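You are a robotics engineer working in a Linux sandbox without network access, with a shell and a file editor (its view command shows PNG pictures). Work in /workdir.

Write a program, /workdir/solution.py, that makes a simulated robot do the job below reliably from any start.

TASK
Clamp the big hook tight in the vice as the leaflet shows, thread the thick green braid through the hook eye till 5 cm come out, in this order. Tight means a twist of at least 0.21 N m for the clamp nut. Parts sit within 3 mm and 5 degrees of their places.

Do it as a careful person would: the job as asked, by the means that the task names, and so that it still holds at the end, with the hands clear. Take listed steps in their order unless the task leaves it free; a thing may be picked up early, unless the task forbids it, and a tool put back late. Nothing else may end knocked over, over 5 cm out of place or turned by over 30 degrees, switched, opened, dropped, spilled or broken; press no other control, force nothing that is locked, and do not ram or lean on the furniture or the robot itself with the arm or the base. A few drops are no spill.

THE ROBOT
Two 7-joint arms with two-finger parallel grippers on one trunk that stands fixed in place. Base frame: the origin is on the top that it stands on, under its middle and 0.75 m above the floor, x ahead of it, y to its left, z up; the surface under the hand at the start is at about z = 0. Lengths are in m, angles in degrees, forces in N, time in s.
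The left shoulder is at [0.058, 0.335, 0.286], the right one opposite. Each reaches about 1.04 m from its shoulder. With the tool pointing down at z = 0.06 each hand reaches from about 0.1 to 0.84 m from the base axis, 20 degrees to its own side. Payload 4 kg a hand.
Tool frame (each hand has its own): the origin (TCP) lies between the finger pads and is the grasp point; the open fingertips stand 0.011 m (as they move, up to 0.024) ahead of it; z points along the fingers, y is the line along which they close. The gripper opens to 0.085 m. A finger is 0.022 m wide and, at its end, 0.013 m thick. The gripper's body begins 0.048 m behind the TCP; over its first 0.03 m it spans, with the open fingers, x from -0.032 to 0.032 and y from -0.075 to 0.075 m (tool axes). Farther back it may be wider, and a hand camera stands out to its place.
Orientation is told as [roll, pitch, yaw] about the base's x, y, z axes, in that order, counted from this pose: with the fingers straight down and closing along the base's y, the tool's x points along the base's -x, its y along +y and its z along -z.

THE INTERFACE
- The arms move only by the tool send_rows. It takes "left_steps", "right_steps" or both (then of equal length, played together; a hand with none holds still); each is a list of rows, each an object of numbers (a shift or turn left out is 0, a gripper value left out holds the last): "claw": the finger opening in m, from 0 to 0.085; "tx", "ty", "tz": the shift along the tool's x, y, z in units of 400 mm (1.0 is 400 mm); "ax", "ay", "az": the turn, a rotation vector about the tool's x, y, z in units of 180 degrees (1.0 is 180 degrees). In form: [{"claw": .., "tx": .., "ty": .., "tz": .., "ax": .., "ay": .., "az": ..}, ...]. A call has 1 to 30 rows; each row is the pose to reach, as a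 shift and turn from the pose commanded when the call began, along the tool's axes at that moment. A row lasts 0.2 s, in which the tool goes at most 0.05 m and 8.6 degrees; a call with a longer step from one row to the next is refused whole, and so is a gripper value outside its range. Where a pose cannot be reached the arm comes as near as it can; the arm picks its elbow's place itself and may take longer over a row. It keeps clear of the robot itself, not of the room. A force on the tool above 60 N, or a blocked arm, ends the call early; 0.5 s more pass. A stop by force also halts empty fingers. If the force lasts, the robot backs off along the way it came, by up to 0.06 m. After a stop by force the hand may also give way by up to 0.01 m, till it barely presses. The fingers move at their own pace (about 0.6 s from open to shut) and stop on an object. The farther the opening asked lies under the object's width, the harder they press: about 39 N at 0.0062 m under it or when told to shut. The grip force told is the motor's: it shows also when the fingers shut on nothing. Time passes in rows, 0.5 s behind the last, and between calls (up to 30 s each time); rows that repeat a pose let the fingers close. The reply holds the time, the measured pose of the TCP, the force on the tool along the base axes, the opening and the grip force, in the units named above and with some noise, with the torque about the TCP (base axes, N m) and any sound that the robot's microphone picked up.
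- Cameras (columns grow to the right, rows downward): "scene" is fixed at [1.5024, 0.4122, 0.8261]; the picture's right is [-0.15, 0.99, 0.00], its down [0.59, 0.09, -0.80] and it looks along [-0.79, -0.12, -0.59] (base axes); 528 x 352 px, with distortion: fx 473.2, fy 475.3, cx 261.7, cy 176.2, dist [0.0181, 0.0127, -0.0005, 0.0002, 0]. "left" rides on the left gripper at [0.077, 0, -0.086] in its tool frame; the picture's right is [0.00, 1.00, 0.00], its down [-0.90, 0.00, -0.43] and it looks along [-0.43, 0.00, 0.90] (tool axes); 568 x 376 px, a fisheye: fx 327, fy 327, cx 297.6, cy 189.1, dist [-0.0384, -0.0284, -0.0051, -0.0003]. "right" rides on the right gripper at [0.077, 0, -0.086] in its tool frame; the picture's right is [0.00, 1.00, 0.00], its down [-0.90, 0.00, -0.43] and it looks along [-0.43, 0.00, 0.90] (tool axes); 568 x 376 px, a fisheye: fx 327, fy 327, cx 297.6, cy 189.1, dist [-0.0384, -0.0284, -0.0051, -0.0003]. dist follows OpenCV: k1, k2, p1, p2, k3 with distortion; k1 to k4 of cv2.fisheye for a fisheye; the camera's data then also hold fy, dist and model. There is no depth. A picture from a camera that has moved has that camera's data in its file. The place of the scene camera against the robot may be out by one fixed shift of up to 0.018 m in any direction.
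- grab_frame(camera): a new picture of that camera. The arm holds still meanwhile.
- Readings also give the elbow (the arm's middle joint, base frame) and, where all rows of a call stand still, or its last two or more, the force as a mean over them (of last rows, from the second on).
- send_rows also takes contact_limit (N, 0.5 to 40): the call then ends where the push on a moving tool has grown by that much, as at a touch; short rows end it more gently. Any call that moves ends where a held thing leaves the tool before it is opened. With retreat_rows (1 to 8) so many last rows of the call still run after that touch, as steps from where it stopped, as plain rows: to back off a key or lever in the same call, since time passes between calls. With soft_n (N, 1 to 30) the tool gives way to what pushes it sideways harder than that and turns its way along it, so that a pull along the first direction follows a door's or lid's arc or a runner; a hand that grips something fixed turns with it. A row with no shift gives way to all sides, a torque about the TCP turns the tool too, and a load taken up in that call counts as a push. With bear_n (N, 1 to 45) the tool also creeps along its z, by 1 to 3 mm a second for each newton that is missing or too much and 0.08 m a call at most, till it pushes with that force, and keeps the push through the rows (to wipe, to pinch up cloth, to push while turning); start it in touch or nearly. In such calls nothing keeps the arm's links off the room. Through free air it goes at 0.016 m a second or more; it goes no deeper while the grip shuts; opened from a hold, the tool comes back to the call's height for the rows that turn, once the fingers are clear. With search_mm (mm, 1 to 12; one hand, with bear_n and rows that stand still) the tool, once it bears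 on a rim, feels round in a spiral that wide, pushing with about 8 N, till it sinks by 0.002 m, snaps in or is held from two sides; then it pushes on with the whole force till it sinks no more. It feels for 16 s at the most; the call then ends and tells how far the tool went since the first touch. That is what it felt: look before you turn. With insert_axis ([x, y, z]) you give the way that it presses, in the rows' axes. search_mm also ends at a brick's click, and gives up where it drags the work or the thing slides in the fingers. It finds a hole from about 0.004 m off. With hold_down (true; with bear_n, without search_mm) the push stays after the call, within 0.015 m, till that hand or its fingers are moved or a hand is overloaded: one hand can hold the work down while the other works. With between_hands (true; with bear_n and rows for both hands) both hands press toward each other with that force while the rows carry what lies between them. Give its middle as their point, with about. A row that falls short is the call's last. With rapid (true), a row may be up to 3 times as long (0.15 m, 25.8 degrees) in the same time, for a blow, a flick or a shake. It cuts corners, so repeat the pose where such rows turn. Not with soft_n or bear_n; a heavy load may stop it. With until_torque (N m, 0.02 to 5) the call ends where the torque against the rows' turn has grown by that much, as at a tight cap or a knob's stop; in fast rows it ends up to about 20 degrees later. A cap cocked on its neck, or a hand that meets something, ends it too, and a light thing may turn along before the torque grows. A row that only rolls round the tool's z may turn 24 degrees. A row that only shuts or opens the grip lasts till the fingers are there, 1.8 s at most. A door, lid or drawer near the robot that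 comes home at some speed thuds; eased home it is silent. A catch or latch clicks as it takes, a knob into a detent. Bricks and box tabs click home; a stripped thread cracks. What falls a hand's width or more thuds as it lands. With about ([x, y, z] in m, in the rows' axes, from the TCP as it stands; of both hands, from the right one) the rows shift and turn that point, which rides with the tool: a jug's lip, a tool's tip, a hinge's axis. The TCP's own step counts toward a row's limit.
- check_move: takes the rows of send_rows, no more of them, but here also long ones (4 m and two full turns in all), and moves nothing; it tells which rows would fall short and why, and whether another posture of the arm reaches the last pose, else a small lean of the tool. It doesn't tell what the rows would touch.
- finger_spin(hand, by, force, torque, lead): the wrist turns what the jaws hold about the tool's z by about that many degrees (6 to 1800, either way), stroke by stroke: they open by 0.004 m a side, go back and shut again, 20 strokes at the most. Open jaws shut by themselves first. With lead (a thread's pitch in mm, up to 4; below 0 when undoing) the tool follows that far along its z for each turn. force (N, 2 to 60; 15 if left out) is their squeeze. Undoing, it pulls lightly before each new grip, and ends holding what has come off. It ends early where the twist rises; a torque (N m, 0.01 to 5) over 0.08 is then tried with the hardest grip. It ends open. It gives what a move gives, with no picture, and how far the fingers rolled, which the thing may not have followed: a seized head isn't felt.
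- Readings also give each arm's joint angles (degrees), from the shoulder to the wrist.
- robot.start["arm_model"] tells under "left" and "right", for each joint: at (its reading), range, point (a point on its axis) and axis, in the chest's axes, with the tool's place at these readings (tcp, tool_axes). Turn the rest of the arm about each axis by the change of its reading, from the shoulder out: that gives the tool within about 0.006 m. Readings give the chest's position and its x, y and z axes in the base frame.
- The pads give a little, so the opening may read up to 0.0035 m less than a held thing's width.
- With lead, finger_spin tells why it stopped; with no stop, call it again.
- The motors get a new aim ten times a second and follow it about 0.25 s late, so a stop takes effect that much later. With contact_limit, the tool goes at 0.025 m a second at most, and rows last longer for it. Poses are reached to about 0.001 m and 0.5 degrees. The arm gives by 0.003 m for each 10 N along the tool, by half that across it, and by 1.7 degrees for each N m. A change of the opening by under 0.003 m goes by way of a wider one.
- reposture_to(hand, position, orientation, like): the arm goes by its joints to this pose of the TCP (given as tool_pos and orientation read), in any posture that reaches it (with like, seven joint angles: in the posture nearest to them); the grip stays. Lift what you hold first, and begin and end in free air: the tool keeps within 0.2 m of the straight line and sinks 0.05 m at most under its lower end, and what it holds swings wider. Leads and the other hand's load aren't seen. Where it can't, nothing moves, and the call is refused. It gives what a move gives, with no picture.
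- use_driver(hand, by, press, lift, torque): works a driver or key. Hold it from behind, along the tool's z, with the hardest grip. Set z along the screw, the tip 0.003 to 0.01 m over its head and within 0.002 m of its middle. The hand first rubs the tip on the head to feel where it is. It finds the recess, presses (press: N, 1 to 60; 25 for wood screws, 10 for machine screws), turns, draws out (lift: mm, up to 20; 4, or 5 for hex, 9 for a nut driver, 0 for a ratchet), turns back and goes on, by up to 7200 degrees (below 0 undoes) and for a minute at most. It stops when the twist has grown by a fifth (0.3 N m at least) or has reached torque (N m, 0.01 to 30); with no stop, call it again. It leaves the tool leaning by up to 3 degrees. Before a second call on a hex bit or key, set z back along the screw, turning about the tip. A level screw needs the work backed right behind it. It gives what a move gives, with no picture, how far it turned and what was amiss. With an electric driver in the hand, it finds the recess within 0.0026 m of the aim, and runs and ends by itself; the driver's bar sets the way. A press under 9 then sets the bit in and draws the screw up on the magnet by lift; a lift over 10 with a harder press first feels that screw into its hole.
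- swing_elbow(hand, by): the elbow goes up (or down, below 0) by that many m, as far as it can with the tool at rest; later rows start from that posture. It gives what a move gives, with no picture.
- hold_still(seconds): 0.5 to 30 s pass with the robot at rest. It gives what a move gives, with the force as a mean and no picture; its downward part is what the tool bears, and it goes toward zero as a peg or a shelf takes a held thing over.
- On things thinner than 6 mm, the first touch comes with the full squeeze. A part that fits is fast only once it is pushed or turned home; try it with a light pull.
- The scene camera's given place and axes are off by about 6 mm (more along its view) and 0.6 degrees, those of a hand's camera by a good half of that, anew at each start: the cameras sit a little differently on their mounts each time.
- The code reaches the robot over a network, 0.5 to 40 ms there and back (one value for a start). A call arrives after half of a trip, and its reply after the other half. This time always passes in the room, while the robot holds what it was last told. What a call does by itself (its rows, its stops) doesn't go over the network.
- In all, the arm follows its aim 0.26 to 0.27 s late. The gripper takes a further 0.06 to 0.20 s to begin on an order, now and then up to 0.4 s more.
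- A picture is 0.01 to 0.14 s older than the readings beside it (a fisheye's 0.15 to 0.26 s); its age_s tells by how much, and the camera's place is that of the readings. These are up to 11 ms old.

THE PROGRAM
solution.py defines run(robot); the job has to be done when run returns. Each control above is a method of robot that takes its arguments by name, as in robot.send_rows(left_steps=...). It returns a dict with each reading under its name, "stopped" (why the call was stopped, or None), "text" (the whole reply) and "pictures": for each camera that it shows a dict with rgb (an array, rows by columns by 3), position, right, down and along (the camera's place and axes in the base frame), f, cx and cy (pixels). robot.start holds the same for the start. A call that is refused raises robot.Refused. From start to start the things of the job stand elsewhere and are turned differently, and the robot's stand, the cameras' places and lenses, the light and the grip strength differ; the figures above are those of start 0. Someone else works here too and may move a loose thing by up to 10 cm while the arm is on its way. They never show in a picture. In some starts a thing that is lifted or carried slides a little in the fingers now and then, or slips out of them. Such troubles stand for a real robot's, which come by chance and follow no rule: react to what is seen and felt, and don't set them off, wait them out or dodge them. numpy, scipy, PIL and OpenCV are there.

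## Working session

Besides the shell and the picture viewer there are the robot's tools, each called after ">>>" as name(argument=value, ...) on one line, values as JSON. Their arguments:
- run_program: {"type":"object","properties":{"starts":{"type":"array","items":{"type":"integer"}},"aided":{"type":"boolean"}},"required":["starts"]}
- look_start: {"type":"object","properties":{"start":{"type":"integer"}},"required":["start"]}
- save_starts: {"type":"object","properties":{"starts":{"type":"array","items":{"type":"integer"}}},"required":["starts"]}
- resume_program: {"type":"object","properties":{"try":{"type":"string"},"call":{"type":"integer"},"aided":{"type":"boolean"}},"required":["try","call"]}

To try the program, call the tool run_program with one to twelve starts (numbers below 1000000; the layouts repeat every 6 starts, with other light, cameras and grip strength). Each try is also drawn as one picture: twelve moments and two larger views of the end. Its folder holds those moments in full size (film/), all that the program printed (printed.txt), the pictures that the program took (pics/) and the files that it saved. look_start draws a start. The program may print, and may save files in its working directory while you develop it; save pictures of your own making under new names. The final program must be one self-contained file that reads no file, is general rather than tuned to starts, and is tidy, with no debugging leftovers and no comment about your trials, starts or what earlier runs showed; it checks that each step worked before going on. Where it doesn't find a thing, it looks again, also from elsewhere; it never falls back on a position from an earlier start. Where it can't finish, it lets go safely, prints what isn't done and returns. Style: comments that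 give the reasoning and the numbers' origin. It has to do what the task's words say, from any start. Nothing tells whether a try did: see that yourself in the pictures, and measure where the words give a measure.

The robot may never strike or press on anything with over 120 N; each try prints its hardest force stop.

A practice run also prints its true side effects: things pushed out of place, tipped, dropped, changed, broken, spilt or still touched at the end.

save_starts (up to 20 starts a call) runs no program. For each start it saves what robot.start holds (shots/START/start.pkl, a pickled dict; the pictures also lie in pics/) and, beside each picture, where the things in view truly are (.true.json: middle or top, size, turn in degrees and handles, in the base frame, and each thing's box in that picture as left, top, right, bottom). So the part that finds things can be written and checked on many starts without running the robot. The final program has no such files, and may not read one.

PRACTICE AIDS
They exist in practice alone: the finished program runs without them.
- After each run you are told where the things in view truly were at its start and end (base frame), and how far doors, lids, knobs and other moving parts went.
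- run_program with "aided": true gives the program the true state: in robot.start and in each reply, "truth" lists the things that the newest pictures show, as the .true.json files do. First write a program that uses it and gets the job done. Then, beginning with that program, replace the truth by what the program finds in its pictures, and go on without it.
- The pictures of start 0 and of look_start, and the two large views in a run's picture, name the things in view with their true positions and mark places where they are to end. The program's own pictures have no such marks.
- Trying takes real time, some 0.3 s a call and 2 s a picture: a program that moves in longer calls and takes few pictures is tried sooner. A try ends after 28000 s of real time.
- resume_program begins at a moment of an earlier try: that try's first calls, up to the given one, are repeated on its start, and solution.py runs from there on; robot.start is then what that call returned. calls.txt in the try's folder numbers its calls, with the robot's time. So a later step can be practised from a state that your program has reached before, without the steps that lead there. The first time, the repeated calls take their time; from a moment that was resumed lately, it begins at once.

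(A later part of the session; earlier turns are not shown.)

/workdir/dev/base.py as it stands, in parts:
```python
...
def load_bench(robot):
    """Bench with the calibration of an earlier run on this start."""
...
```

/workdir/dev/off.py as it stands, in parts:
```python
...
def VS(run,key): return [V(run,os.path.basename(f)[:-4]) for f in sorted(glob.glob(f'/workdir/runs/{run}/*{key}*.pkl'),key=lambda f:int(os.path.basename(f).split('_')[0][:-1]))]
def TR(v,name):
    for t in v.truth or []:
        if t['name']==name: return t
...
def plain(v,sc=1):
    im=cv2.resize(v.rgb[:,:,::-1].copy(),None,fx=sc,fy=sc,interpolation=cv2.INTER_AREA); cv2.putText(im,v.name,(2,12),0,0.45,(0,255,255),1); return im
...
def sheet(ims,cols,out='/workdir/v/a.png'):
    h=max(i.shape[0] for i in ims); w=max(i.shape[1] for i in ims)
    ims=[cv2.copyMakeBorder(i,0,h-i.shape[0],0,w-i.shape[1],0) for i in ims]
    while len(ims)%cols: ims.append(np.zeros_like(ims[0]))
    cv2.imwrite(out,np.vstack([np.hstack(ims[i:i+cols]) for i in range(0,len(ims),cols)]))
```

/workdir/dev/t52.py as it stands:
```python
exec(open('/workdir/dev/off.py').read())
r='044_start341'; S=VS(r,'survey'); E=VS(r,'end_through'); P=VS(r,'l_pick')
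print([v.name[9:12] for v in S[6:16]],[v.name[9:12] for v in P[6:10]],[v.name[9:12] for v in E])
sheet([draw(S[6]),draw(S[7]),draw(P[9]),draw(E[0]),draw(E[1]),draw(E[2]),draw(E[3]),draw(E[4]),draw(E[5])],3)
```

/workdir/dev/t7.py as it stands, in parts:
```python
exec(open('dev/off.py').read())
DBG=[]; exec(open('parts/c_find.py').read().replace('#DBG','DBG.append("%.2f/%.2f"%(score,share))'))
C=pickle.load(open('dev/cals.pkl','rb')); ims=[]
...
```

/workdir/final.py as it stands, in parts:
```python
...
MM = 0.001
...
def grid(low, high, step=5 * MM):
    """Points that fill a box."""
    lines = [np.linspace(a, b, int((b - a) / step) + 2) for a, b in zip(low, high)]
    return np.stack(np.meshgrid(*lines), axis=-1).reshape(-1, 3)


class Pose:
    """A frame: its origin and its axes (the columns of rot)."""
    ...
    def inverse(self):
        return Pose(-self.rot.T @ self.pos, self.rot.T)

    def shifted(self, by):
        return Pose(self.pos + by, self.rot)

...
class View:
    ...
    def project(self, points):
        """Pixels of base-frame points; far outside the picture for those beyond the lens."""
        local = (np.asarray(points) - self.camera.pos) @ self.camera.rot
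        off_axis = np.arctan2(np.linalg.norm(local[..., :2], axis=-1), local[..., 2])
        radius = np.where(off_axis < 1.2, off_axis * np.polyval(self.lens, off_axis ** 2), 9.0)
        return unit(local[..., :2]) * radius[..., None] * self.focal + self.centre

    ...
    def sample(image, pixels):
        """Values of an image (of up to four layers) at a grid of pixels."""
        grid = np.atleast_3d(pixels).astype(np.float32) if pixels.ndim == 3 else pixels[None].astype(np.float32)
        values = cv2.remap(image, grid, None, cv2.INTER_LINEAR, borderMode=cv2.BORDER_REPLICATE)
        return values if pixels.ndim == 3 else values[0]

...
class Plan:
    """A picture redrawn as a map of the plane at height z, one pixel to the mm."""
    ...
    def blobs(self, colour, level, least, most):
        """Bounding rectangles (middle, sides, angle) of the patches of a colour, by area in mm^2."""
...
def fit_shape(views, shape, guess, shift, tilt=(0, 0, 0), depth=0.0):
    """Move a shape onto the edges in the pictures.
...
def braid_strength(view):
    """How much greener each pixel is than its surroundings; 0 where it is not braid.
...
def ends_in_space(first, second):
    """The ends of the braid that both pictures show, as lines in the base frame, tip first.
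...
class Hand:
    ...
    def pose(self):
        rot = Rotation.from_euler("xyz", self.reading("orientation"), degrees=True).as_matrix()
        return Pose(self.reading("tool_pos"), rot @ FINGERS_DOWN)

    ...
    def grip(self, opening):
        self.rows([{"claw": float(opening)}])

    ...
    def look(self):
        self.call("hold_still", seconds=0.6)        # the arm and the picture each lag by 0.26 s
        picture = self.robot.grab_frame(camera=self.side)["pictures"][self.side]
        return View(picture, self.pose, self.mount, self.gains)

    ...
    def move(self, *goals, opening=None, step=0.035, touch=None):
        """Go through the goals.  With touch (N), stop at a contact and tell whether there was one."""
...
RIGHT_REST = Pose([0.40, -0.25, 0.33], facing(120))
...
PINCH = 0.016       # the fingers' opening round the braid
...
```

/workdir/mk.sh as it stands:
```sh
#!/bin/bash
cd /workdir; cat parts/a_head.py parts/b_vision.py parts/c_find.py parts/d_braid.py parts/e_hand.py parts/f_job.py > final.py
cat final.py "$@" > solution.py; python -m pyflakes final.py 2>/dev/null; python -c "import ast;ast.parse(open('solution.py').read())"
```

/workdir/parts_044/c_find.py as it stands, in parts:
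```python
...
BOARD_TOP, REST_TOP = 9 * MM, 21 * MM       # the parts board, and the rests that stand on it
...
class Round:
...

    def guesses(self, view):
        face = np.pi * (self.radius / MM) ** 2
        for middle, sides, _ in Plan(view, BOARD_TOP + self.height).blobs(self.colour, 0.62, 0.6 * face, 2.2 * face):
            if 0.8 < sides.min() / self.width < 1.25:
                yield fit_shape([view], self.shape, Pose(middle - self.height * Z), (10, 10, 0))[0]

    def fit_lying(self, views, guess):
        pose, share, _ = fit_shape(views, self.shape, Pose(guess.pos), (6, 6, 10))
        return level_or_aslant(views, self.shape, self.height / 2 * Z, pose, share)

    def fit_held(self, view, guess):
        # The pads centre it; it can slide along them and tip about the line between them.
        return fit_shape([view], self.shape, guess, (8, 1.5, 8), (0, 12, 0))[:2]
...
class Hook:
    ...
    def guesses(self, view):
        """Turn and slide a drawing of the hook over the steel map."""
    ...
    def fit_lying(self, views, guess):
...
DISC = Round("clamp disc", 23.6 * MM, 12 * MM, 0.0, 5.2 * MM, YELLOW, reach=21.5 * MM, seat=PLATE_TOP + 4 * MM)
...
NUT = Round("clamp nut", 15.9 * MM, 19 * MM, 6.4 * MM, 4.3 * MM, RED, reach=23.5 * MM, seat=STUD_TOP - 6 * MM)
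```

```bash
cd /workdir && python - <<'E'
import re
p='parts/c_find.py'; s=open(p).read()
old=s[s.index("    def guesses(self, view):\n        face"):s.index("    def fit_lying(self, views, guess):\n        pose, share, _ = fit_shape(views, self.shape")]
new='''    def guesses(self, view):
        """Patches of its colour and size.  Glare bleaches the colour, so paler patches count as well."""
        plan, face = Plan(view, BOARD_TOP + self.height), np.pi * (self.radius / MM) ** 2
        places = []
        for level in (0.62, 0.5, 0.4):
            for middle, sides, _ in plan.blobs(self.colour, level, 0.6 * face, 2.2 * face):
                new = all(np.linalg.norm(middle - place) > self.radius / 2 for place in places)
                if new and 0.8 < sides.min() / self.width < 1.25:
                    places.append(middle)
                    yield fit_shape([view], self.shape, Pose(middle - self.height * Z), (10, 10, 0))[0]

'''
open(p,'w').write(s.replace(old,new))
E
cat > dev/t53.py <<'E'
exec(open('/workdir/dev/off.py').read())
from multiprocessing import Pool
runs=[os.path.basename(d) for d in sorted(glob.glob('/workdir/runs/04[0-4]_*')+glob.glob('/workdir/runs/03[01]_*'))]
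def res(run):
    S=VS(run,'survey'); out=[]
    if len(S)<6: return run
    for k,part in ((1,DISC),(2,NUT)):
        for kk in range(0,min(len(S)//2,3)):
            if kk>k: continue
            r=[part.fit_lying(S[2*kk:2*kk+2],g) for g in part.guesses(S[2*kk+1])]
            out.append(part.name[6]+':'+','.join('%.2f'%s+('' if -0.006<p.pos[2]<0.035 else 'z') for p,s in r))
    return run+' '+' '.join(out)
with Pool(6) as P:
    for l in P.map(res,runs): print(l)
E
nproc; OMP_NUM_THREADS=1 timeout 550 python dev/t53.py
```

```text
2
030_start100 d:0.90 d:0.90 n:1.00 n:1.00 n:1.00
030_start101 d:0.93 d:0.93 n:1.00 n:1.00 n:1.00
030_start102 d:0.93 d:0.93 n:1.00 n:1.00 n:1.00
030_start103 d:0.89 d:0.86 n:0.99 n:0.98 n:1.00
030_start104 d:0.88 d:0.90 n:1.00 n:0.98 n:1.00
030_start105 d:0.85 d:0.86 n:1.00 n:1.00 n:1.00
031_start106 d:0.86 d:0.80 n:1.00 n: n:0.99
031_start107 d:0.89 d:0.89 n:1.00 n:1.00 n:1.00
031_start108 d:0.91 d:0.78 n:1.00 n: n:
031_start109 d:0.85 d:0.85 n:0.98 n:0.98 n:0.99
031_start110 d:0.90 d:0.91 n:1.00 n:1.00 n:1.00
031_start111 d:0.84 d:0.87 n:1.00 n:1.00 n:0.99
031_start112 d:0.84 d:0.83 n:0.98 n:0.98 n:0.99
031_start113
031_start114 d:0.93 d:0.91 n:1.00 n:1.00 n:1.00
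031_start115 d:0.89 d:0.88 n:1.00 n:1.00 n:1.00
031_start116 d:0.89 d:0.91 n:1.00 n:1.00 n:1.00
031_start117 d:0.88 d:0.90 n:1.00 n:1.00 n:1.00
041_start108
041_start11
041_start113
041_start297
042_start108 d:0.89 d:0.88 n:1.00 n:1.00 n:1.00
042_start113 d:0.85 d:0.87 n:1.00 n:1.00 n:1.00
042_start268 d:0.83 d:0.84 n:1.00 n:1.00 n:1.00
042_start271 d:0.90 d:0.91 n:1.00 n:1.00 n:1.00
042_start284 d:0.88 d:0.84 n:0.99 n:0.99 n:0.99
042_start297 d:0.91 d:0.85 n:1.00 n:1.00 n:1.00
042_start304 d:0.94 d:0.91 n:0.99 n:1.00 n:0.99
042_start323 d:0.86 d:0.86 n:1.00 n:1.00 n:1.00
042_start328
042_start341 d:0.88 d:0.89 n:0.98 n:0.98 n:0.98
043_start247
043_start284
043_start328
044_start118 d:0.88 d:0.87 n:0.98 n:1.00 n:1.00
044_start119 d:0.88 d:0.91 n:1.00 n:1.00 n:1.00
044_start120 d:0.89 d:0.88 n:1.00 n:1.00 n:1.00
044_start121 d:0.89 d:0.89 n:1.00 n:1.00 n:1.00
044_start122 d:0.91 d:0.91 n:1.00 n:1.00 n:0.99
044_start123 d:0.88 d:0.87 n:1.00 n:1.00 n:1.00
044_start124 d:0.85 d:0.83 n:0.99 n:1.00 n:1.00
044_start125 d:0.94 d:0.94 n:1.00 n:1.00 n:1.00
044_start126 d:0.91 d:0.89 n:1.00 n:1.00 n:1.00
044_start127 d:0.90 d:0.95 n:0.99 n:0.98 n:0.98
044_start328 d:0.80 d:0.88 n:1.00 n:0.98 n:0.99
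044_start341 d:0.91 d:0.89 n:0.98 n:0.98 n:0.98
```

```bash
cd /workdir && python dev/t52.py && grep -n "STEP" runs/044_start341/log.txt | sed -n '/find_eye/,$p' | cut -c1-170 | head -70
```

```text
['47l', '48l', '49l', '50l', '57l', '58l', '59l', '60l', '75l', '76l'] ['51l', '52l', '61l', '62l'] ['66l', '67l', '68l', '69l', '70l', '71l', '72l', '73l', '74l']
220:STEP find_eye  -> None #208
230:STEP search  -> line [228.16  84.25 -70.94] .. [153.56  25.19 -69.06] len 192.5 #221
240:STEP lower_onto  -> True #232
242:STEP pick  -> [0.   0.   0.02] #233
252:STEP measure_stub  -> None #246
253:STEP hand_over  -> None #246
255:STEP rest_right  -> None #247
260:STEP let_go  -> None #251
261:STEP put_back  -> None #251
262:STEP bring_end  -> None #251
273:STEP search  -> line [291.19  46.71 -61.88] .. [186.43  96.61 -68.33] len 188.9 #265
282:STEP lower_onto  -> True #275
283:STEP nip left True 1.5/1.8
284:STEP pick  -> [0.   0.   0.02] #278
290:STEP measure_stub  -> line [33.22 -3.15 19.25] .. [10.45 -0.25 16.05] len 23.5 #285
291:STEP way_through  -> 7 #285
299:STEP feed  -> True #293
305:STEP nip right True 2.5/0.1 1.6/0.1 1.2/1.7
306:STEP pinch  -> 0.002 #307
309:STEP hand_over  -> 0.002 #309
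310:STEP bring_end  -> 0.002 #309
313:STEP draw  -> None #311
316:STEP let_go  -> None #313
321:STEP rest_right  -> None #317
328:STEP end_through_eye  -> line [ 3.42 -4.12  2.13] .. [-56.61 -63.11 -77.91] len 130.3 #326
335:STEP nip right True 1.6/1.2 1.7/3.2
336:STEP pinch  -> 0.027 #338
339:STEP draw  -> None #340
342:STEP let_go  -> None #342
347:STEP rest_right  -> None #346
360:STEP end_through_eye  -> None #364
370:STEP search  -> line [ 49.   -30.83 -75.06] .. [ 4.19  3.07 -3.15] len 129.2 #377
380:STEP lower_onto  -> False #388
382:STEP pick  -> None #389
383:STEP bring_end  -> None #389
393:STEP search  -> line [ 47.85 -31.57 -76.16] .. [ 39.86   6.88 -84.25] len 40.9 #402
403:STEP lower_onto  -> False #413
405:STEP pick  -> None #414
406:STEP bring_end  -> None #414
420:STEP search  -> line [ 48.22 -31.36 -74.18] .. [6.86 1.68 1.92] len 129.7 #433
430:STEP lower_onto  -> False #444
432:STEP pick  -> None #445
433:STEP bring_end  -> None #445
443:STEP search  -> line [ 49.96 -30.71 -72.96] .. [ 5.51  3.17 -1.82] len 129.4 #458
453:STEP lower_onto  -> False #469
455:STEP pick  -> None #470
456:STEP bring_end  -> None #470
466:STEP search  -> line [ 46.9  -31.75 -78.17] .. [ 3.49  3.26 -4.05] len 132.1 #483
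476:STEP lower_onto  -> False #494
478:STEP pick  -> None #495
479:STEP bring_end  -> None #495
489:STEP search  -> line [ 51.28 -30.11 -71.65] .. [8.54 3.54 0.81] len 128.6 #508
499:STEP lower_onto  -> False #519
501:STEP pick  -> None #520
502:STEP bring_end  -> None #520
512:STEP search  -> line [ 51.23 -30.07 -71.88] .. [ 4.15  2.36 -2.14] len 128.1 #533
522:STEP lower_onto  -> False #544
524:STEP pick  -> None #545
525:STEP bring_end  -> None #545
535:STEP search  -> line [ 47.9  -31.22 -76.63] .. [ 41.25   7.71 -81.51] len 41.1 #558
545:STEP lower_onto  -> False #569
547:STEP pick  -> None #570
548:STEP bring_end  -> None #570
558:STEP search  -> line [ 49.89 -30.3  -73.61] .. [ 5.59  2.55 -0.09] len 130.1 #583
568:STEP lower_onto  -> False #594
570:STEP pick  -> None #595
571:STEP bring_end  -> None #595
581:STEP search  -> line [ 48.76 -31.12 -74.63] .. [ 3.82  3.24 -3.67] len 128.5 #608
591:STEP lower_onto  -> False #619
593:STEP pick  -> None #620
```

View /workdir/v/a.png

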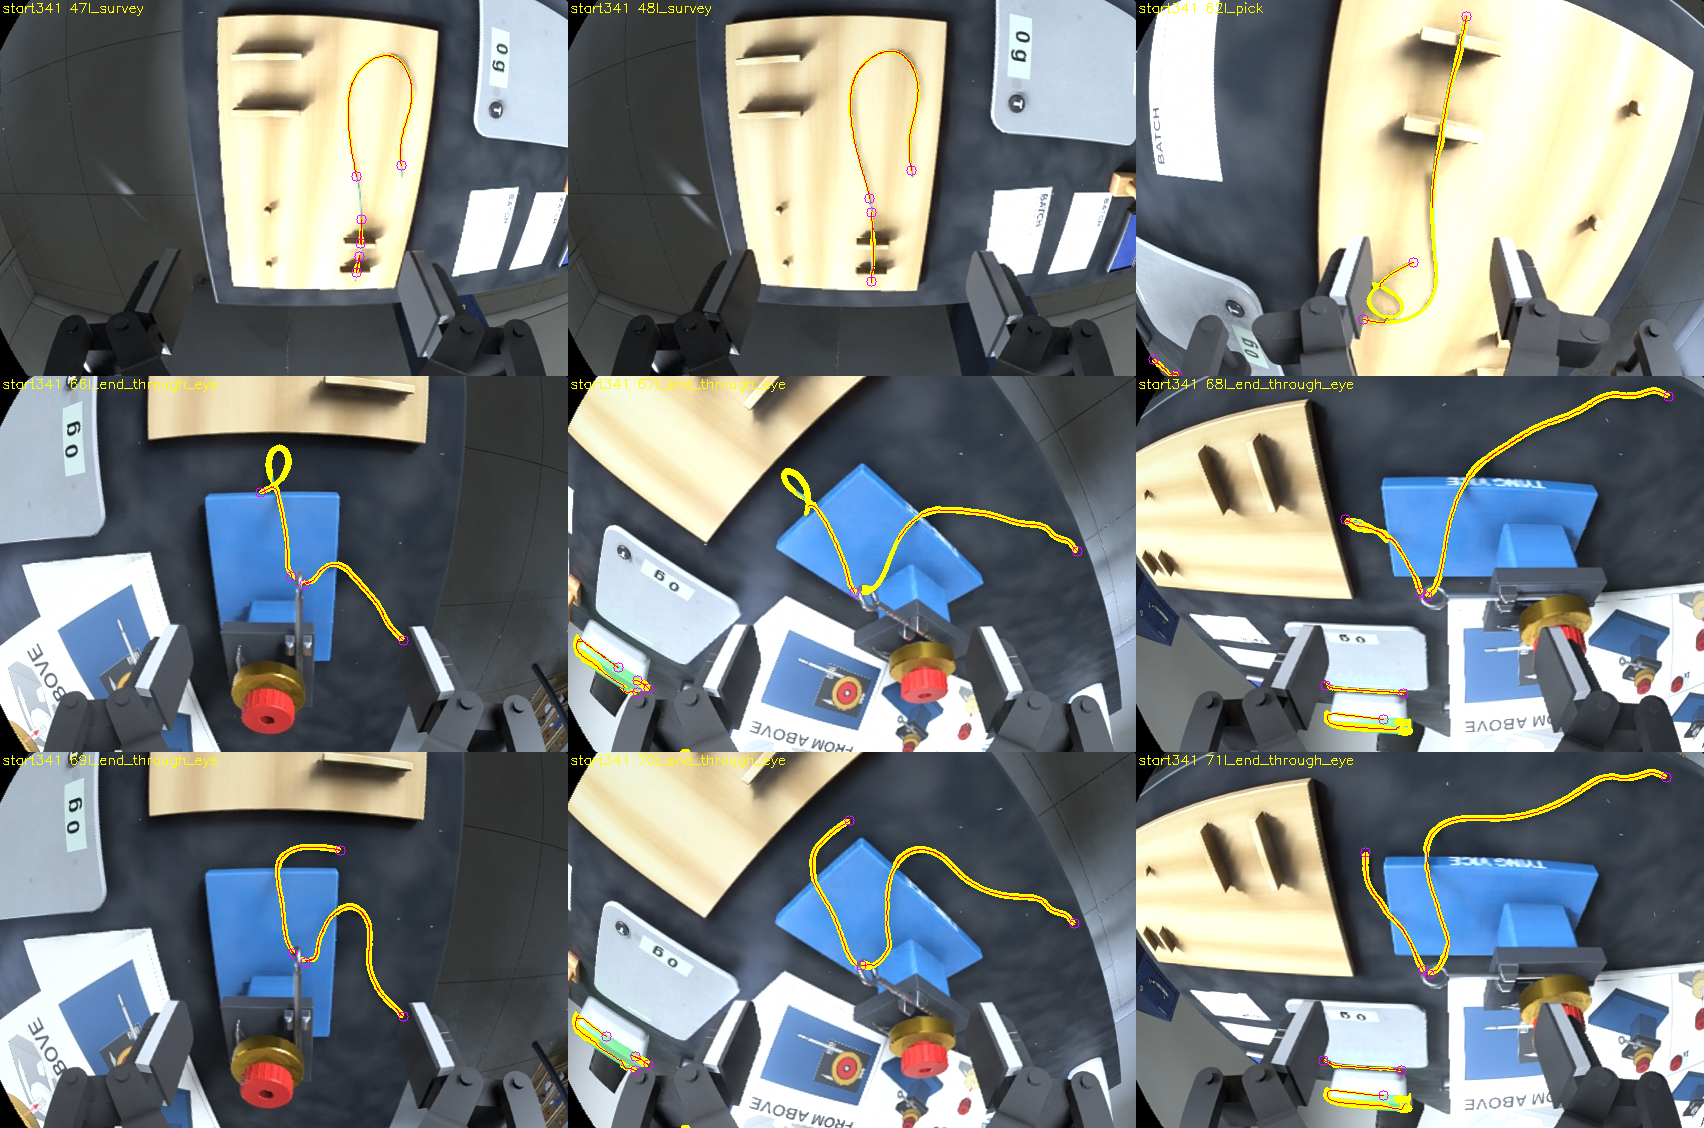

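```bash
cd /workdir && cat dev/base.py; cat dev/x6.py; sed -n 300,322p runs/044_start341/log.txt | cut -c1-230; sed -n '308,320p' runs/044_start341/calls.txt | cut -c1-200
```

```text
import glob, os
def load_bench(robot):
    """Bench with the calibration of an earlier run on this start."""
    tag = os.path.basename(os.getcwd()).split('_', 1)[1].split('_')[0]
    for f in sorted(glob.glob('/workdir/runs/*_%s/state.pkl' % tag), reverse=True):
        if f[14:17] >= '015' and 'MOUNT' in open(f.replace('state.pkl', 'log.txt')).read() and (s := pickle.load(open(f, 'rb')))['obstacles'] is not None: break
    else: raise SystemError('no state for ' + os.getcwd())
    log('state from', f)
    robot.start.setdefault('arm_model', s['model'])
    if 'left' not in (robot.start.get('pictures') or {}) or 'right' not in robot.start['pictures']:
        robot.start['pictures'] = {k: dict(right=X, down=Y, along=Z, position=Z, rgb=np.full((9, 9, 3), 100)) for k in ('left', 'right')}
    b = Bench(robot); b.left.mount, b.right.mount = (Pose(*m) for m in s['mounts']); b.vice = Pose(*s['vice']); b.leaflet = b.vice(grid([-0.3, 0, 0], [0.07, 0, 0.3], 0.01) @ turn(X, -35).T + 0.07 * Y)
    return b
def _run(robot):
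    """Clamping with a drop of every part at a random place of its first carry."""
    b = load_bench(robot); c = Clamping(b); L = b.left; rnd = random.Random(START + 1000 * SEED)
    b.right.rise(0.07); b.right.move(RIGHT_REST); L.rise(0.06); L.move(b.vice @ Pose([0.3, 0.05, 0.3], facing(180)))
    _search = Clamping.search
    def search(self, part):
        try: return _search(self, part)
        finally:
            t = STATE['truth'].get(part.name); print('|', t and (vf(t['centre']).round().astype(int).tolist(), t['tilt']), end='')
    Clamping.search = search
    for part in (HOOK, DISC, NUT):
        PLAN[(part.name.split()[-1], 'carry')] = [rnd.uniform(0.15, 0.8)]
        print(part.name, end=' ')
        try: c.mount(part); print(' MOUNTED')
        except Trouble as e:
            print(' FAILED', e)
            if b.taken_from: b.put_back()
    b.clear_hands()
SEED = 1
  #294 pinch r send_r 581.3 [  75.11 -144.7   154.  ] [-35.6 -54.6 155.1] F [ 0.1  0.7 -0.4] T [ 0.01  0.01 -0.04] w 0.0156 0.1 q [16, 74, 4, 36, -65, 90, -46]  
  #295 pinch r send_r 582.7 [ 75.49 -77.39  80.7 ] [-35.7 -54.5 155.2] F [-0.2  0.   0.7] T [-0.01  0.01  0.01] w 0.0156 0.1 q [21, 75, 2, 48, -66, 79, -36]  
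  #296 pinch r send_r 583.4 [ 74.36 -79.65  81.8 ] [-35.6 -54.5 155.1] F [0.2 0.  0.9] T [-0.01 -0.01 -0.03] w 0.0156 0.0 q [20, 74, 2, 48, -66, 79, -36]  
  #297 pinch r send_r 584.4 [ 75.07 -79.79  81.4 ] [-36.7 -54.3 156. ] F [ 0.5 -0.1 -0.7] T [ 0.01 -0.02  0.04] w 0.0156 0.1 q [20, 74, 2, 49, -66, 79, -35]  
  #298 pinch r send_r 586.1 [ 73.79 -50.45  81.3 ] [-35.8 -54.6 155.4] F [-0.9  0.2  0.5] T [ 0.03 -0.04 -0.01] w 0.0156 0.0 q [22, 73, 1, 53, -66, 76, -34]  
STEP nip right True 2.5/0.1 1.6/0.1 1.2/1.7
STEP pinch  -> 0.002 #307
  #308 hand_over l send_r 598.7 [77.67  2.52 86.3 ] [ 10.7  19.6 138.7] F [-0.5 -0.1  0.2] T [ 0.    0.01 -0.01] w 0.0158 0.1 q [-18, 39, -29, 109, -6, 27, 45]  
  #309 hand_over l send_r 599.8 [ 83.99  15.69 123.6 ] [ 10.6  19.7 138.7] F [ 0.   0.5 -0.3] T [ 0.01  0.05 -0.02] w 0.0158 0.1 q [-22, 35, -31, 108, -7, 33, 46]  
STEP hand_over  -> 0.002 #309
STEP bring_end  -> 0.002 #309
  #310 draw r send_r 603.2 [  68.38 -115.87   60.7 ] [-35.3 -54.5 154.6] F [-0.7 -0.4  0. ] T [-0.01  0.    0.01] w 0.0012 1.4 q [18, 78, 2, 43, -64, 82, -36]  
  #311 draw r send_r 605.5 [ 70.12 -79.81  34.5 ] [-12.3 -31.3 131.5] F [ 0.   0.4 -1.3] T [ 0.    0.02 -0.02] w 0.0012 1.2 q [35, 66, 16, 56, -55, 65, -53]  
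STEP draw  -> None #311
  #312 let_go l send_r 606.5 [ 84.14  15.84 123.6 ] [ 10.7  19.7 138.7] F [-0.1  1.1 -0.7] T [ 0.    0.01 -0.01] w 0.0317 0.1 q [-22, 35, -31, 108, -7, 33, 46]  
  #313 let_go l send_r 607.6 [ 84.56  15.27 175.1 ] [ 10.6  19.7 138.7] F [ 0.2 -0.7 -0.4] T [ 0.    0.03 -0.03] w 0.0317 0.0 q [-23, 29, -32, 104, -8, 41, 44]  
STEP let_go  -> None #313
  #314 rest_right r send_r 608.6 [ 70.05 -80.16  34.3 ] [-12.3 -31.3 131.5] F [-0.1  1.   0.2] T [0.   0.02 0.02] w 0.0163 0.1 q [35, 66, 16, 56, -55, 65, -53]  
  #315 rest_right r send_r 609.7 [  65.33 -110.44   39.9 ] [-12.3 -31.4 131.5] F [0.8 0.  0.5] T [-0.02 -0.01  0.01] w 0.0163 0.0 q [32, 66, 16, 55, -54, 67, -52]  
  #316 rest_right r send_r 614.3 [-233.75 -221.45  272.2 ] [  -5.4    7.3 -107.2] F [ 0.3 -0.3  0. ] T [ 0.01 -0.02  0.02] w 0.0163 0.0 q [19, 19, 5, 91, -11, 72, 63]  
  #317 rest_right r send_r 616.2 [-333.2  -234.52  331.1 ] [ -0.1   0.1 -60.1] F [-0.5  0.8 -0.5] T [-0.01 -0.04  0.  ] w 0.0163 0.1 q [14, 6, 0, 96, 0, 78, 107]  
STEP rest_right  -> None #317
  #318 end_through_eye l send_r 620.0 [ 80.13 -17.55 145.1 ] [   0.2   -0.1 -135.5] F [-0.4 -0.2  0.2] T [ 0.01 -0.01 -0.01] w 0.0852 0.1 q [19, 34, 6, 90, -4, 56, -56]  
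308 598.7 s send_rows
309 599.8 s send_rows
310 603.2 s send_rows
311 605.5 s send_rows
312 606.5 s send_rows
313 607.6 s send_rows
314 608.6 s send_rows
315 609.7 s send_rows
316 614.3 s send_rows
317 616.2 s send_rows
318 620.0 s send_rows
319 621.1 s hold_still
320 621.1 s grab_frame
```

```bash
cd /workdir && cat > dev/x7.py <<'E'
def _run(robot):
    """Replay of the right hand's release, with pictures."""
    b = load_bench(robot); R = b.right; STATE['bench'] = b
    def snap():
        R.look()
    snap()
    R.grip(PINCH); snap()
    R.move(R.pose.shifted(b.vice.rot @ [-0.005, -0.03, 0.005]), step=0.02); snap()
    R.move(R.pose.shifted(b.vice.rot @ [-0.02, -0.035, 0.04])); snap()
    R.move(R.pose.shifted(b.vice.rot @ [-0.02, -0.035, 0.04])); snap()
    R.move(RIGHT_REST); snap()
E
cp -r parts parts_tmp; ./mk.sh dev/hooks.py dev/base.py dev/x7.py; rm -r parts_tmp
```

```text
(no output)
```

>>> resume_program(try="044_start341", call=313, aided=true)

```text
start 341: the program ran to its end; ended at 615 s after 18 calls; force stops 0; side effects: none; picture: runs/045_start341/film.png
truly, at the start (base frame, m): big hook middle [0.677, 0.264, 0.023], turned 43.0 degrees; clamp disc middle [0.761, 0.344, 0.015], turned 43.0 degrees; clamp nut middle [0.812, 0.392, 0.019], turned 43.0 degrees; thick green braid middle [0.646, 0.374, 0.012]; hook eye top [0.723, 0.281, 0.023], turned 43.0 degrees; vice leaflet middle [0.23, 0.176, 0.133], turned 48.0 degrees; kitchen scale tare button middle [0.517, 0.423, 0.019], slid to -0.0 (shut 0.0, open 0.002); kitchen scale middle [0.417, 0.445, 0.009], turned 45.0 degrees; tying vice middle [0.495, 0.177, 0.053], turned 45.0 degrees; rubber stamp middle [0.431, 0.629, 0.039], turned 135.0 degrees; batch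 card middle [0.601, 0.566, 0.0], turned 49.0 degrees; lid middle [0.279, 0.633, 0.059], turned 45.0 degrees; batch card middle [0.527, 0.647, 0.0], turned 45.0 degrees; rig tub middle [0.279, 0.633, 0.03], turned 45.0 degrees; vice parts board middle [0.694, 0.356, 0.011], turned 43.0 degrees; ink pad middle [0.453, 0.742, 0.008], turned 45.0 degrees
truly, at the end (base frame, m): big hook middle [0.492, 0.174, 0.078], turned 45.0 degrees; clamp disc middle [0.47, 0.152, 0.086], turned 42.0 degrees; clamp nut middle [0.47, 0.152, 0.102], turned -15.0 degrees; thick green braid middle [0.656, 0.394, 0.011]; hook eye top [0.537, 0.192, 0.078], turned 45.0 degrees; tying vice middle [0.495, 0.177, 0.053], turned 45.0 degrees; kitchen scale tare button middle [0.517, 0.423, 0.019], slid to -0.0 (shut 0.0, open 0.002); vice parts board middle [0.694, 0.356, 0.011], turned 43.0 degrees; kitchen scale middle [0.417, 0.445, 0.009], turned 45.0 degrees; vice leaflet middle [0.23, 0.176, 0.133], turned 48.0 degrees; batch card middle [0.601, 0.566, 0.0], turned 49.0 degrees; rubber stamp middle [0.431, 0.629, 0.039], turned 135.0 degrees
truly, parts that move: kitchen scale tare button slides from 0 (shut) to 2 (open) mm: -0 at the start, -0 to -0 on the way, -0 at the end; ink pad lid turns from 0 (shut) to 180 (open) degrees: 180 at the start, 180 to 180 on the way, 180 at the end
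```

```bash
cd /workdir && cat > dev/t54.py <<'E'
exec(open('/workdir/dev/off.py').read())
S=VS('045_start341','r_'); sheet([plain(v) for v in S],3)
for v in S:
    b=TR(v,'thick green braid'); print(v.name, b and {k:b[k] for k in b if k in('centre','corners')})
E
python dev/t54.py | cut -c1-500; cat runs/045_start341/log.txt | cut -c1-200
```

```text
start341 01r_? {'centre': [0.656, 0.394, 0.011], 'corners': [[0.596, 0.387, 0.01], [0.612, 0.353, 0.01], [0.753, 0.455, 0.01], [0.742, 0.46, 0.01]]}
start341 02r_? {'centre': [0.656, 0.394, 0.011], 'corners': [[0.596, 0.387, 0.01], [0.612, 0.353, 0.01], [0.753, 0.455, 0.01], [0.742, 0.46, 0.01]]}
start341 03r_? {'centre': [0.656, 0.394, 0.011], 'corners': [[0.596, 0.387, 0.01], [0.612, 0.353, 0.01], [0.753, 0.455, 0.01], [0.742, 0.46, 0.01]]}
start341 04r_? {'centre': [0.656, 0.394, 0.011], 'corners': [[0.596, 0.387, 0.01], [0.612, 0.353, 0.01], [0.753, 0.455, 0.01], [0.742, 0.46, 0.01]]}
start341 05r_? {'centre': [0.656, 0.394, 0.011], 'corners': [[0.596, 0.387, 0.01], [0.612, 0.353, 0.01], [0.753, 0.455, 0.01], [0.742, 0.46, 0.01]]}
start341 06r_? {'centre': [0.656, 0.394, 0.011], 'corners': [[0.596, 0.387, 0.01], [0.612, 0.353, 0.01], [0.753, 0.455, 0.01], [0.742, 0.46, 0.01]]}
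state from /workdir/runs/044_start341/state.pkl
 pic 01r_? #2
  #3 ? r send_r 600.6 [ 70.55 -79.95  36.4 ] [-12.2 -31.5 131.6] F [-0.6  0.   0. ] T [ 0.02  0.03 -0.02] w 0.0155 0.1 q [35, 66, 17, 56, -55, 66, -53]  
 pic 02r_? #5
  #6 ? r send_r 602.8 [  66.17 -109.3    40.9 ] [-12.2 -31.6 131.6] F [ 0.  -0.5  0.3] T [0.   0.02 0.05] w 0.0155 0.2 q [33, 67, 17, 54, -55, 68, -52]  
 pic 03r_? #8
  #9 ? r send_r 604.9 [  45.77 -144.29   81.9 ] [-12.4 -31.5 131.6] F [ 0.5 -0.2  0.5] T [ 0.01 -0.04  0.03] w 0.0155 0.1 q [30, 62, 18, 56, -53, 71, -51]  
 pic 04r_? #11
  #12 ? r send_r 607.0 [  23.59 -178.22  122.3 ] [-12.3 -31.5 131.5] F [ 0.1 -0.3 -0.7] T [0.03 0.02 0.03] w 0.0155 0.0 q [26, 58, 18, 57, -51, 76, -51]  
 pic 05r_? #14
  #15 ? r send_r 612.8 [-299.84 -231.74  309.9 ] [ -0.3   3.1 -75.4] F [-0.5 -0.8 -0.1] T [-0.01 -0.03 -0.02] w 0.0155 0.0 q [15, 10, 2, 95, -4, 76, 92]  
  #16 ? r send_r 613.8 [-331.64 -237.07  328.9 ] [  0.4   0.  -59.9] F [ 0.3 -0.3  0.5] T [ 0.    0.05 -0.01] w 0.0155 0.2 q [13, 6, 0, 96, 0, 78, 107]  
 pic 06r_? #18
```

View /workdir/v/a.png

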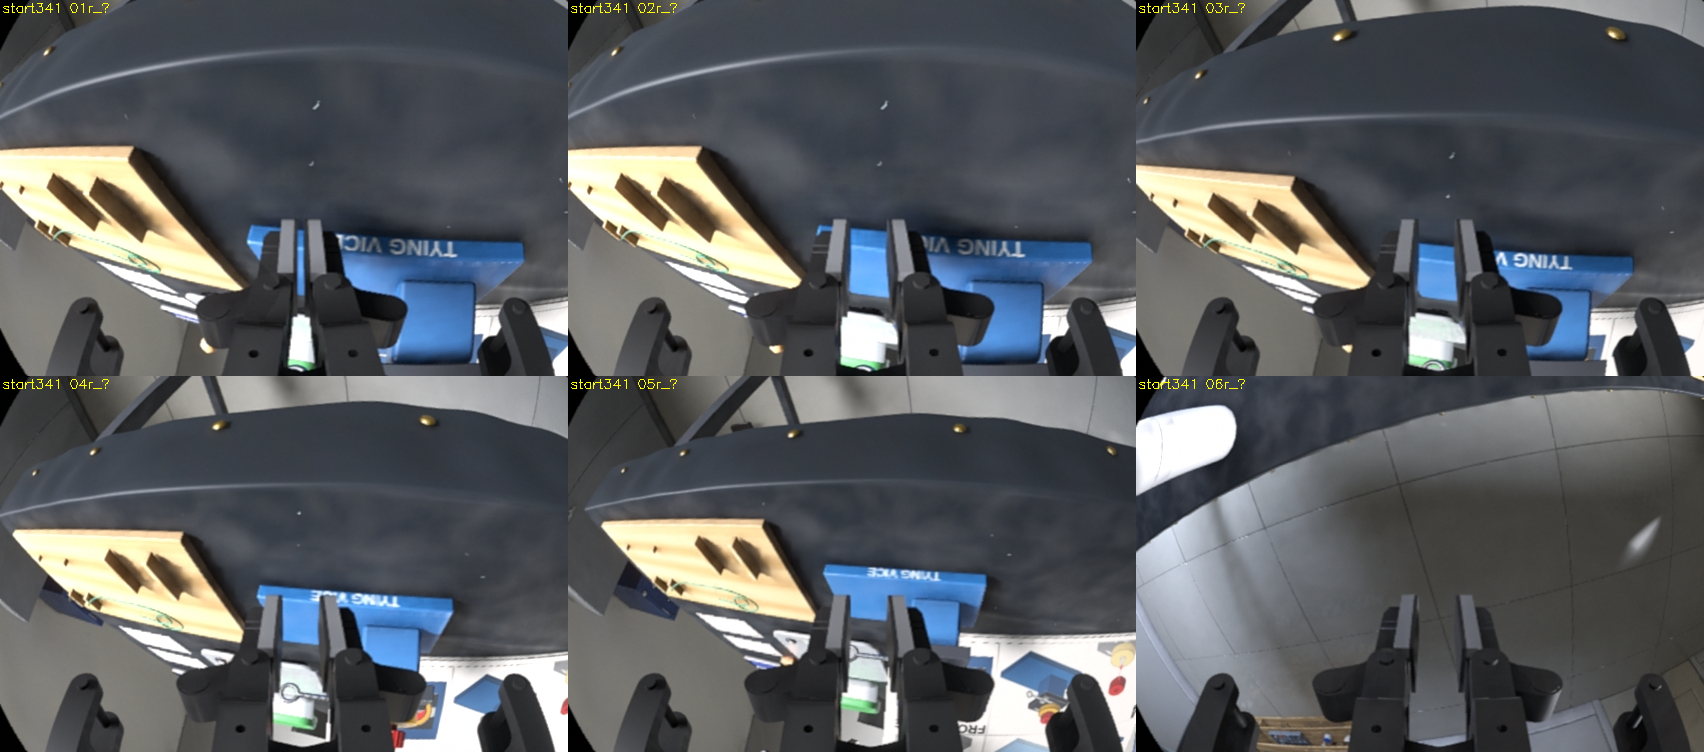

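```bash
cd /workdir && cat > dev/t55.py <<'E'
exec(open('/workdir/dev/off.py').read())
def old(views,eye):
    out=-eye.rot[:,1]; opening = eye(grid([-3 * MM, -MM, -5 * MM], [3 * MM, MM, 0], 0.5 * MM))
    maps = [cv2.dilate(braid_strength(view), np.ones((3, 3), np.uint8)) for view in views]
    def green(points): return np.array([view.sample(chart, view.project(points)) > 0 for view, chart in zip(views, maps)])
    ends = [end[(end - eye.pos) @ out > 0] for i, j in ((2, 1), (2, 0), (1, 0)) for end in ends_in_space(views[i], views[j]) if (end[0] - eye.pos) @ out > 3 * MM]
    ends = [end for end in ends if np.linalg.norm(end - eye.pos, axis=1).min() < 0.02 and green(end).all(axis=0).mean() > 0.8]
    if ends and green(opening)[1:].all(axis=0).any(): return max(ends, key=lambda end: np.linalg.norm(end[0] - eye.pos))
def new(views,eye):
    opening = grid([-3 * MM, -MM, -5 * MM], [3 * MM, MM, 0], 0.5 * MM)
    maps = [cv2.dilate(braid_strength(view), np.ones((3, 3), np.uint8)) for view in views]
    def green(points): return np.array([view.sample(chart, view.project(eye(points))) for view, chart in zip(views, maps)])
    line=[np.zeros(3)]; step=grid([-8*MM]*3,[8*MM]*3,MM)
    for radius in np.arange(4*MM,0.1,2*MM):
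        near=line[-1]+step
        weights=green(near).min(axis=0)*(np.abs(np.linalg.norm(near,axis=1)-radius)<MM)*(near[:,1]<-2*MM)
        if weights.any(): line.append(np.average(near,axis=0,weights=weights))
    ok=green(opening)[1:].all(axis=0).any()
    return eye(line[::-1]) if len(line)>3 and ok else None
ims=[]; n=0; same=0
for d in sorted(glob.glob('/workdir/runs/0[2-4]*')):
    run=os.path.basename(d)
    try: E=VS(run,'end_through')
    except Exception as e: print(run,e); continue
    for i in range(0,len(E)-2,3):
        W=E[i:i+3]; eye=W[0].eye
        if not eye: continue
        a,b=old(W,eye),new(W,eye); f=lambda e: None if e is None else np.rint(eye.inverse()(e[0])*1e3).astype(int)
        r=lambda e: 0 if e is None else round(np.linalg.norm(e[0]-eye.pos)*1e3)
        n+=1
        if abs(r(a)-r(b))<=4 and r(a)>60: same+=1; continue
        t=TR(W[-1],'thick green braid'); 
        print(W[0].name[:16],run[:3],r(a),r(b),f(a),f(b))
print(n,same)
E
timeout 570 python dev/t55.py
```

```text
start25 53l_end_ 021 86 95 [ -1 -37 -78] [ -5 -33 -89]
start26 53l_end_ 021 83 93 [  1 -39 -74] [ -5 -35 -87]
start29 53l_end_ 021 84 95 [  1 -38 -75] [ -5 -33 -89]
start30 53l_end_ 021 85 94 [  1 -39 -76] [ -3 -35 -87]
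start33 56l_end_ 021 83 92 [  3 -39 -73] [ -2 -34 -85]
start34 53l_end_ 021 84 93 [  3 -39 -74] [ -1 -35 -86]
start30 10l_end_ 024 0 0 None None
start30 13l_end_ 024 0 0 None None
start30 27l_end_ 024 80 87 [ -6 -34 -73] [ -8 -29 -82]
start25 08l_end_ 025 0 0 None None
start25 11l_end_ 025 0 0 None None
start26 08l_end_ 026 0 0 None None
start26 11l_end_ 026 0 0 None None
start26 41l_end_ 026 85 90 [ -4 -36 -77] [ -6 -32 -83]
start100 53l_end 030 85 91 [  2 -38 -76] [  1 -34 -84]
start102 53l_end 030 87 92 [  0 -39 -78] [ -2 -35 -85]
start103 53l_end 030 80 85 [  0 -34 -72] [ -1 -31 -79]
start104 53l_end 030 84 89 [ -2 -37 -76] [ -4 -32 -83]
start105 53l_end 030 86 91 [ -2 -36 -78] [ -3 -32 -85]
start107 53l_end 031 84 89 [ -3 -39 -74] [ -5 -33 -83]
start109 53l_end 031 85 90 [  1 -37 -76] [ -1 -34 -83]
start112 53l_end 031 78 83 [ -4 -33 -71] [ -5 -28 -78]
start108 54l_end 042 83 90 [ -2 -37 -74] [ -4 -31 -84]
start113 53l_end 042 86 91 [  0 -39 -76] [ -1 -35 -84]
start268 53l_end 042 85 90 [ -8 -36 -76] [ -9 -31 -84]
start271 53l_end 042 85 90 [ -6 -35 -78] [ -7 -31 -84]
start284 53l_end 042 86 91 [  0 -37 -77] [ -2 -34 -85]
start323 53l_end 042 81 86 [  1 -35 -73] [ -1 -31 -80]
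start118 54l_end 044 85 90 [ -1 -36 -77] [ -4 -32 -84]
start119 54l_end 044 80 85 [  0 -37 -71] [ -1 -33 -78]
start120 54l_end 044 87 92 [  0 -40 -78] [ -1 -37 -84]
start121 54l_end 044 82 87 [  1 -38 -73] [ -1 -32 -81]
start122 54l_end 044 82 87 [  1 -36 -73] [ -1 -31 -82]
start124 54l_end 044 84 90 [  1 -35 -76] [ -2 -31 -84]
start341 66l_end 044 6 98 [ 3 -4  2] [-37 -44 -79]
start341 69l_end 044 0 98 None [ -7 -52 -83]
start341 72l_end 044 0 98 None [ -6 -51 -83]
52 15
```

```bash
cd /workdir && cat > dev/t56.py <<'E'
src=open('/workdir/dev/t55.py').read(); exec(src[:src.index('def new')])
def new(maps,views,eye,thr):
    def green(points): return np.array([view.sample(chart, view.project(eye(points))) for view, chart in zip(views, maps)])
    opening = grid([-3 * MM, -MM, -5 * MM], [3 * MM, MM, 0], 0.5 * MM)
    line=[np.zeros(3)]; step=grid([-8*MM]*3,[8*MM]*3,MM)
    for radius in np.arange(4*MM,0.1,2*MM):
        near=line[-1]+step
        near=near[(np.abs(np.linalg.norm(near,axis=1)-radius)<MM)&(near[:,1]<-2*MM)]
        if not len(near): break
        weights=np.maximum(green(near).min(axis=0)-thr,0)
        if weights.any(): line.append(np.average(near,axis=0,weights=weights))
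    return (eye(line[::-1]) if len(line)>3 else None), green(opening)[1:].min(axis=0).max()
rows=[]
for d in sorted(glob.glob('/workdir/runs/0[2-4]*')):
    run=os.path.basename(d); E=VS(run,'end_through')
    for i in range(0,len(E)-2,3):
        W=E[i:i+3]; eye=W[0].eye
        if not eye: continue
        r=lambda e: 0 if e is None else round(np.linalg.norm(e[0]-eye.pos)*1e3)
        maps=[braid_strength(v) for v in W]
        a=r(old(W,eye)); res=[new(maps,W,eye,t) for t in (0,0.05,0.1,0.15)]; b=[r(x[0]) for x in res]
        if a>60: rows.append(np.r_[np.array(b)-a,res[0][1]])
        else: print(run,W[0].name[-20:-14],a,b,round(res[0][1],2))
rows=np.array(rows); print(len(rows)); print(rows.min(0),np.median(rows,0),rows.max(0))
E
timeout 570 python dev/t56.py
```

```text
024_start30  10l_e 0 [0, 0, 0, 0] -0.0
024_start30  13l_e 0 [0, 0, 0, 0] 0.0
025_start25  08l_e 0 [0, 0, 0, 0] -0.0
025_start25  11l_e 0 [0, 0, 0, 0] 0.0
026_start26  08l_e 0 [0, 0, 0, 0] 0.0
026_start26  11l_e 0 [0, 0, 0, 0] 0.0
044_start341  66l_e 6 [98, 98, 98, 98] 0.26
044_start341  69l_e 0 [98, 98, 98, 56] 0.31
044_start341  72l_e 0 [98, 98, 98, 8] 0.21
43
[ 1.    0.   -1.   -1.    0.26] [2.   2.   1.   1.   0.33] [7.   5.   4.   4.   0.39]
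```

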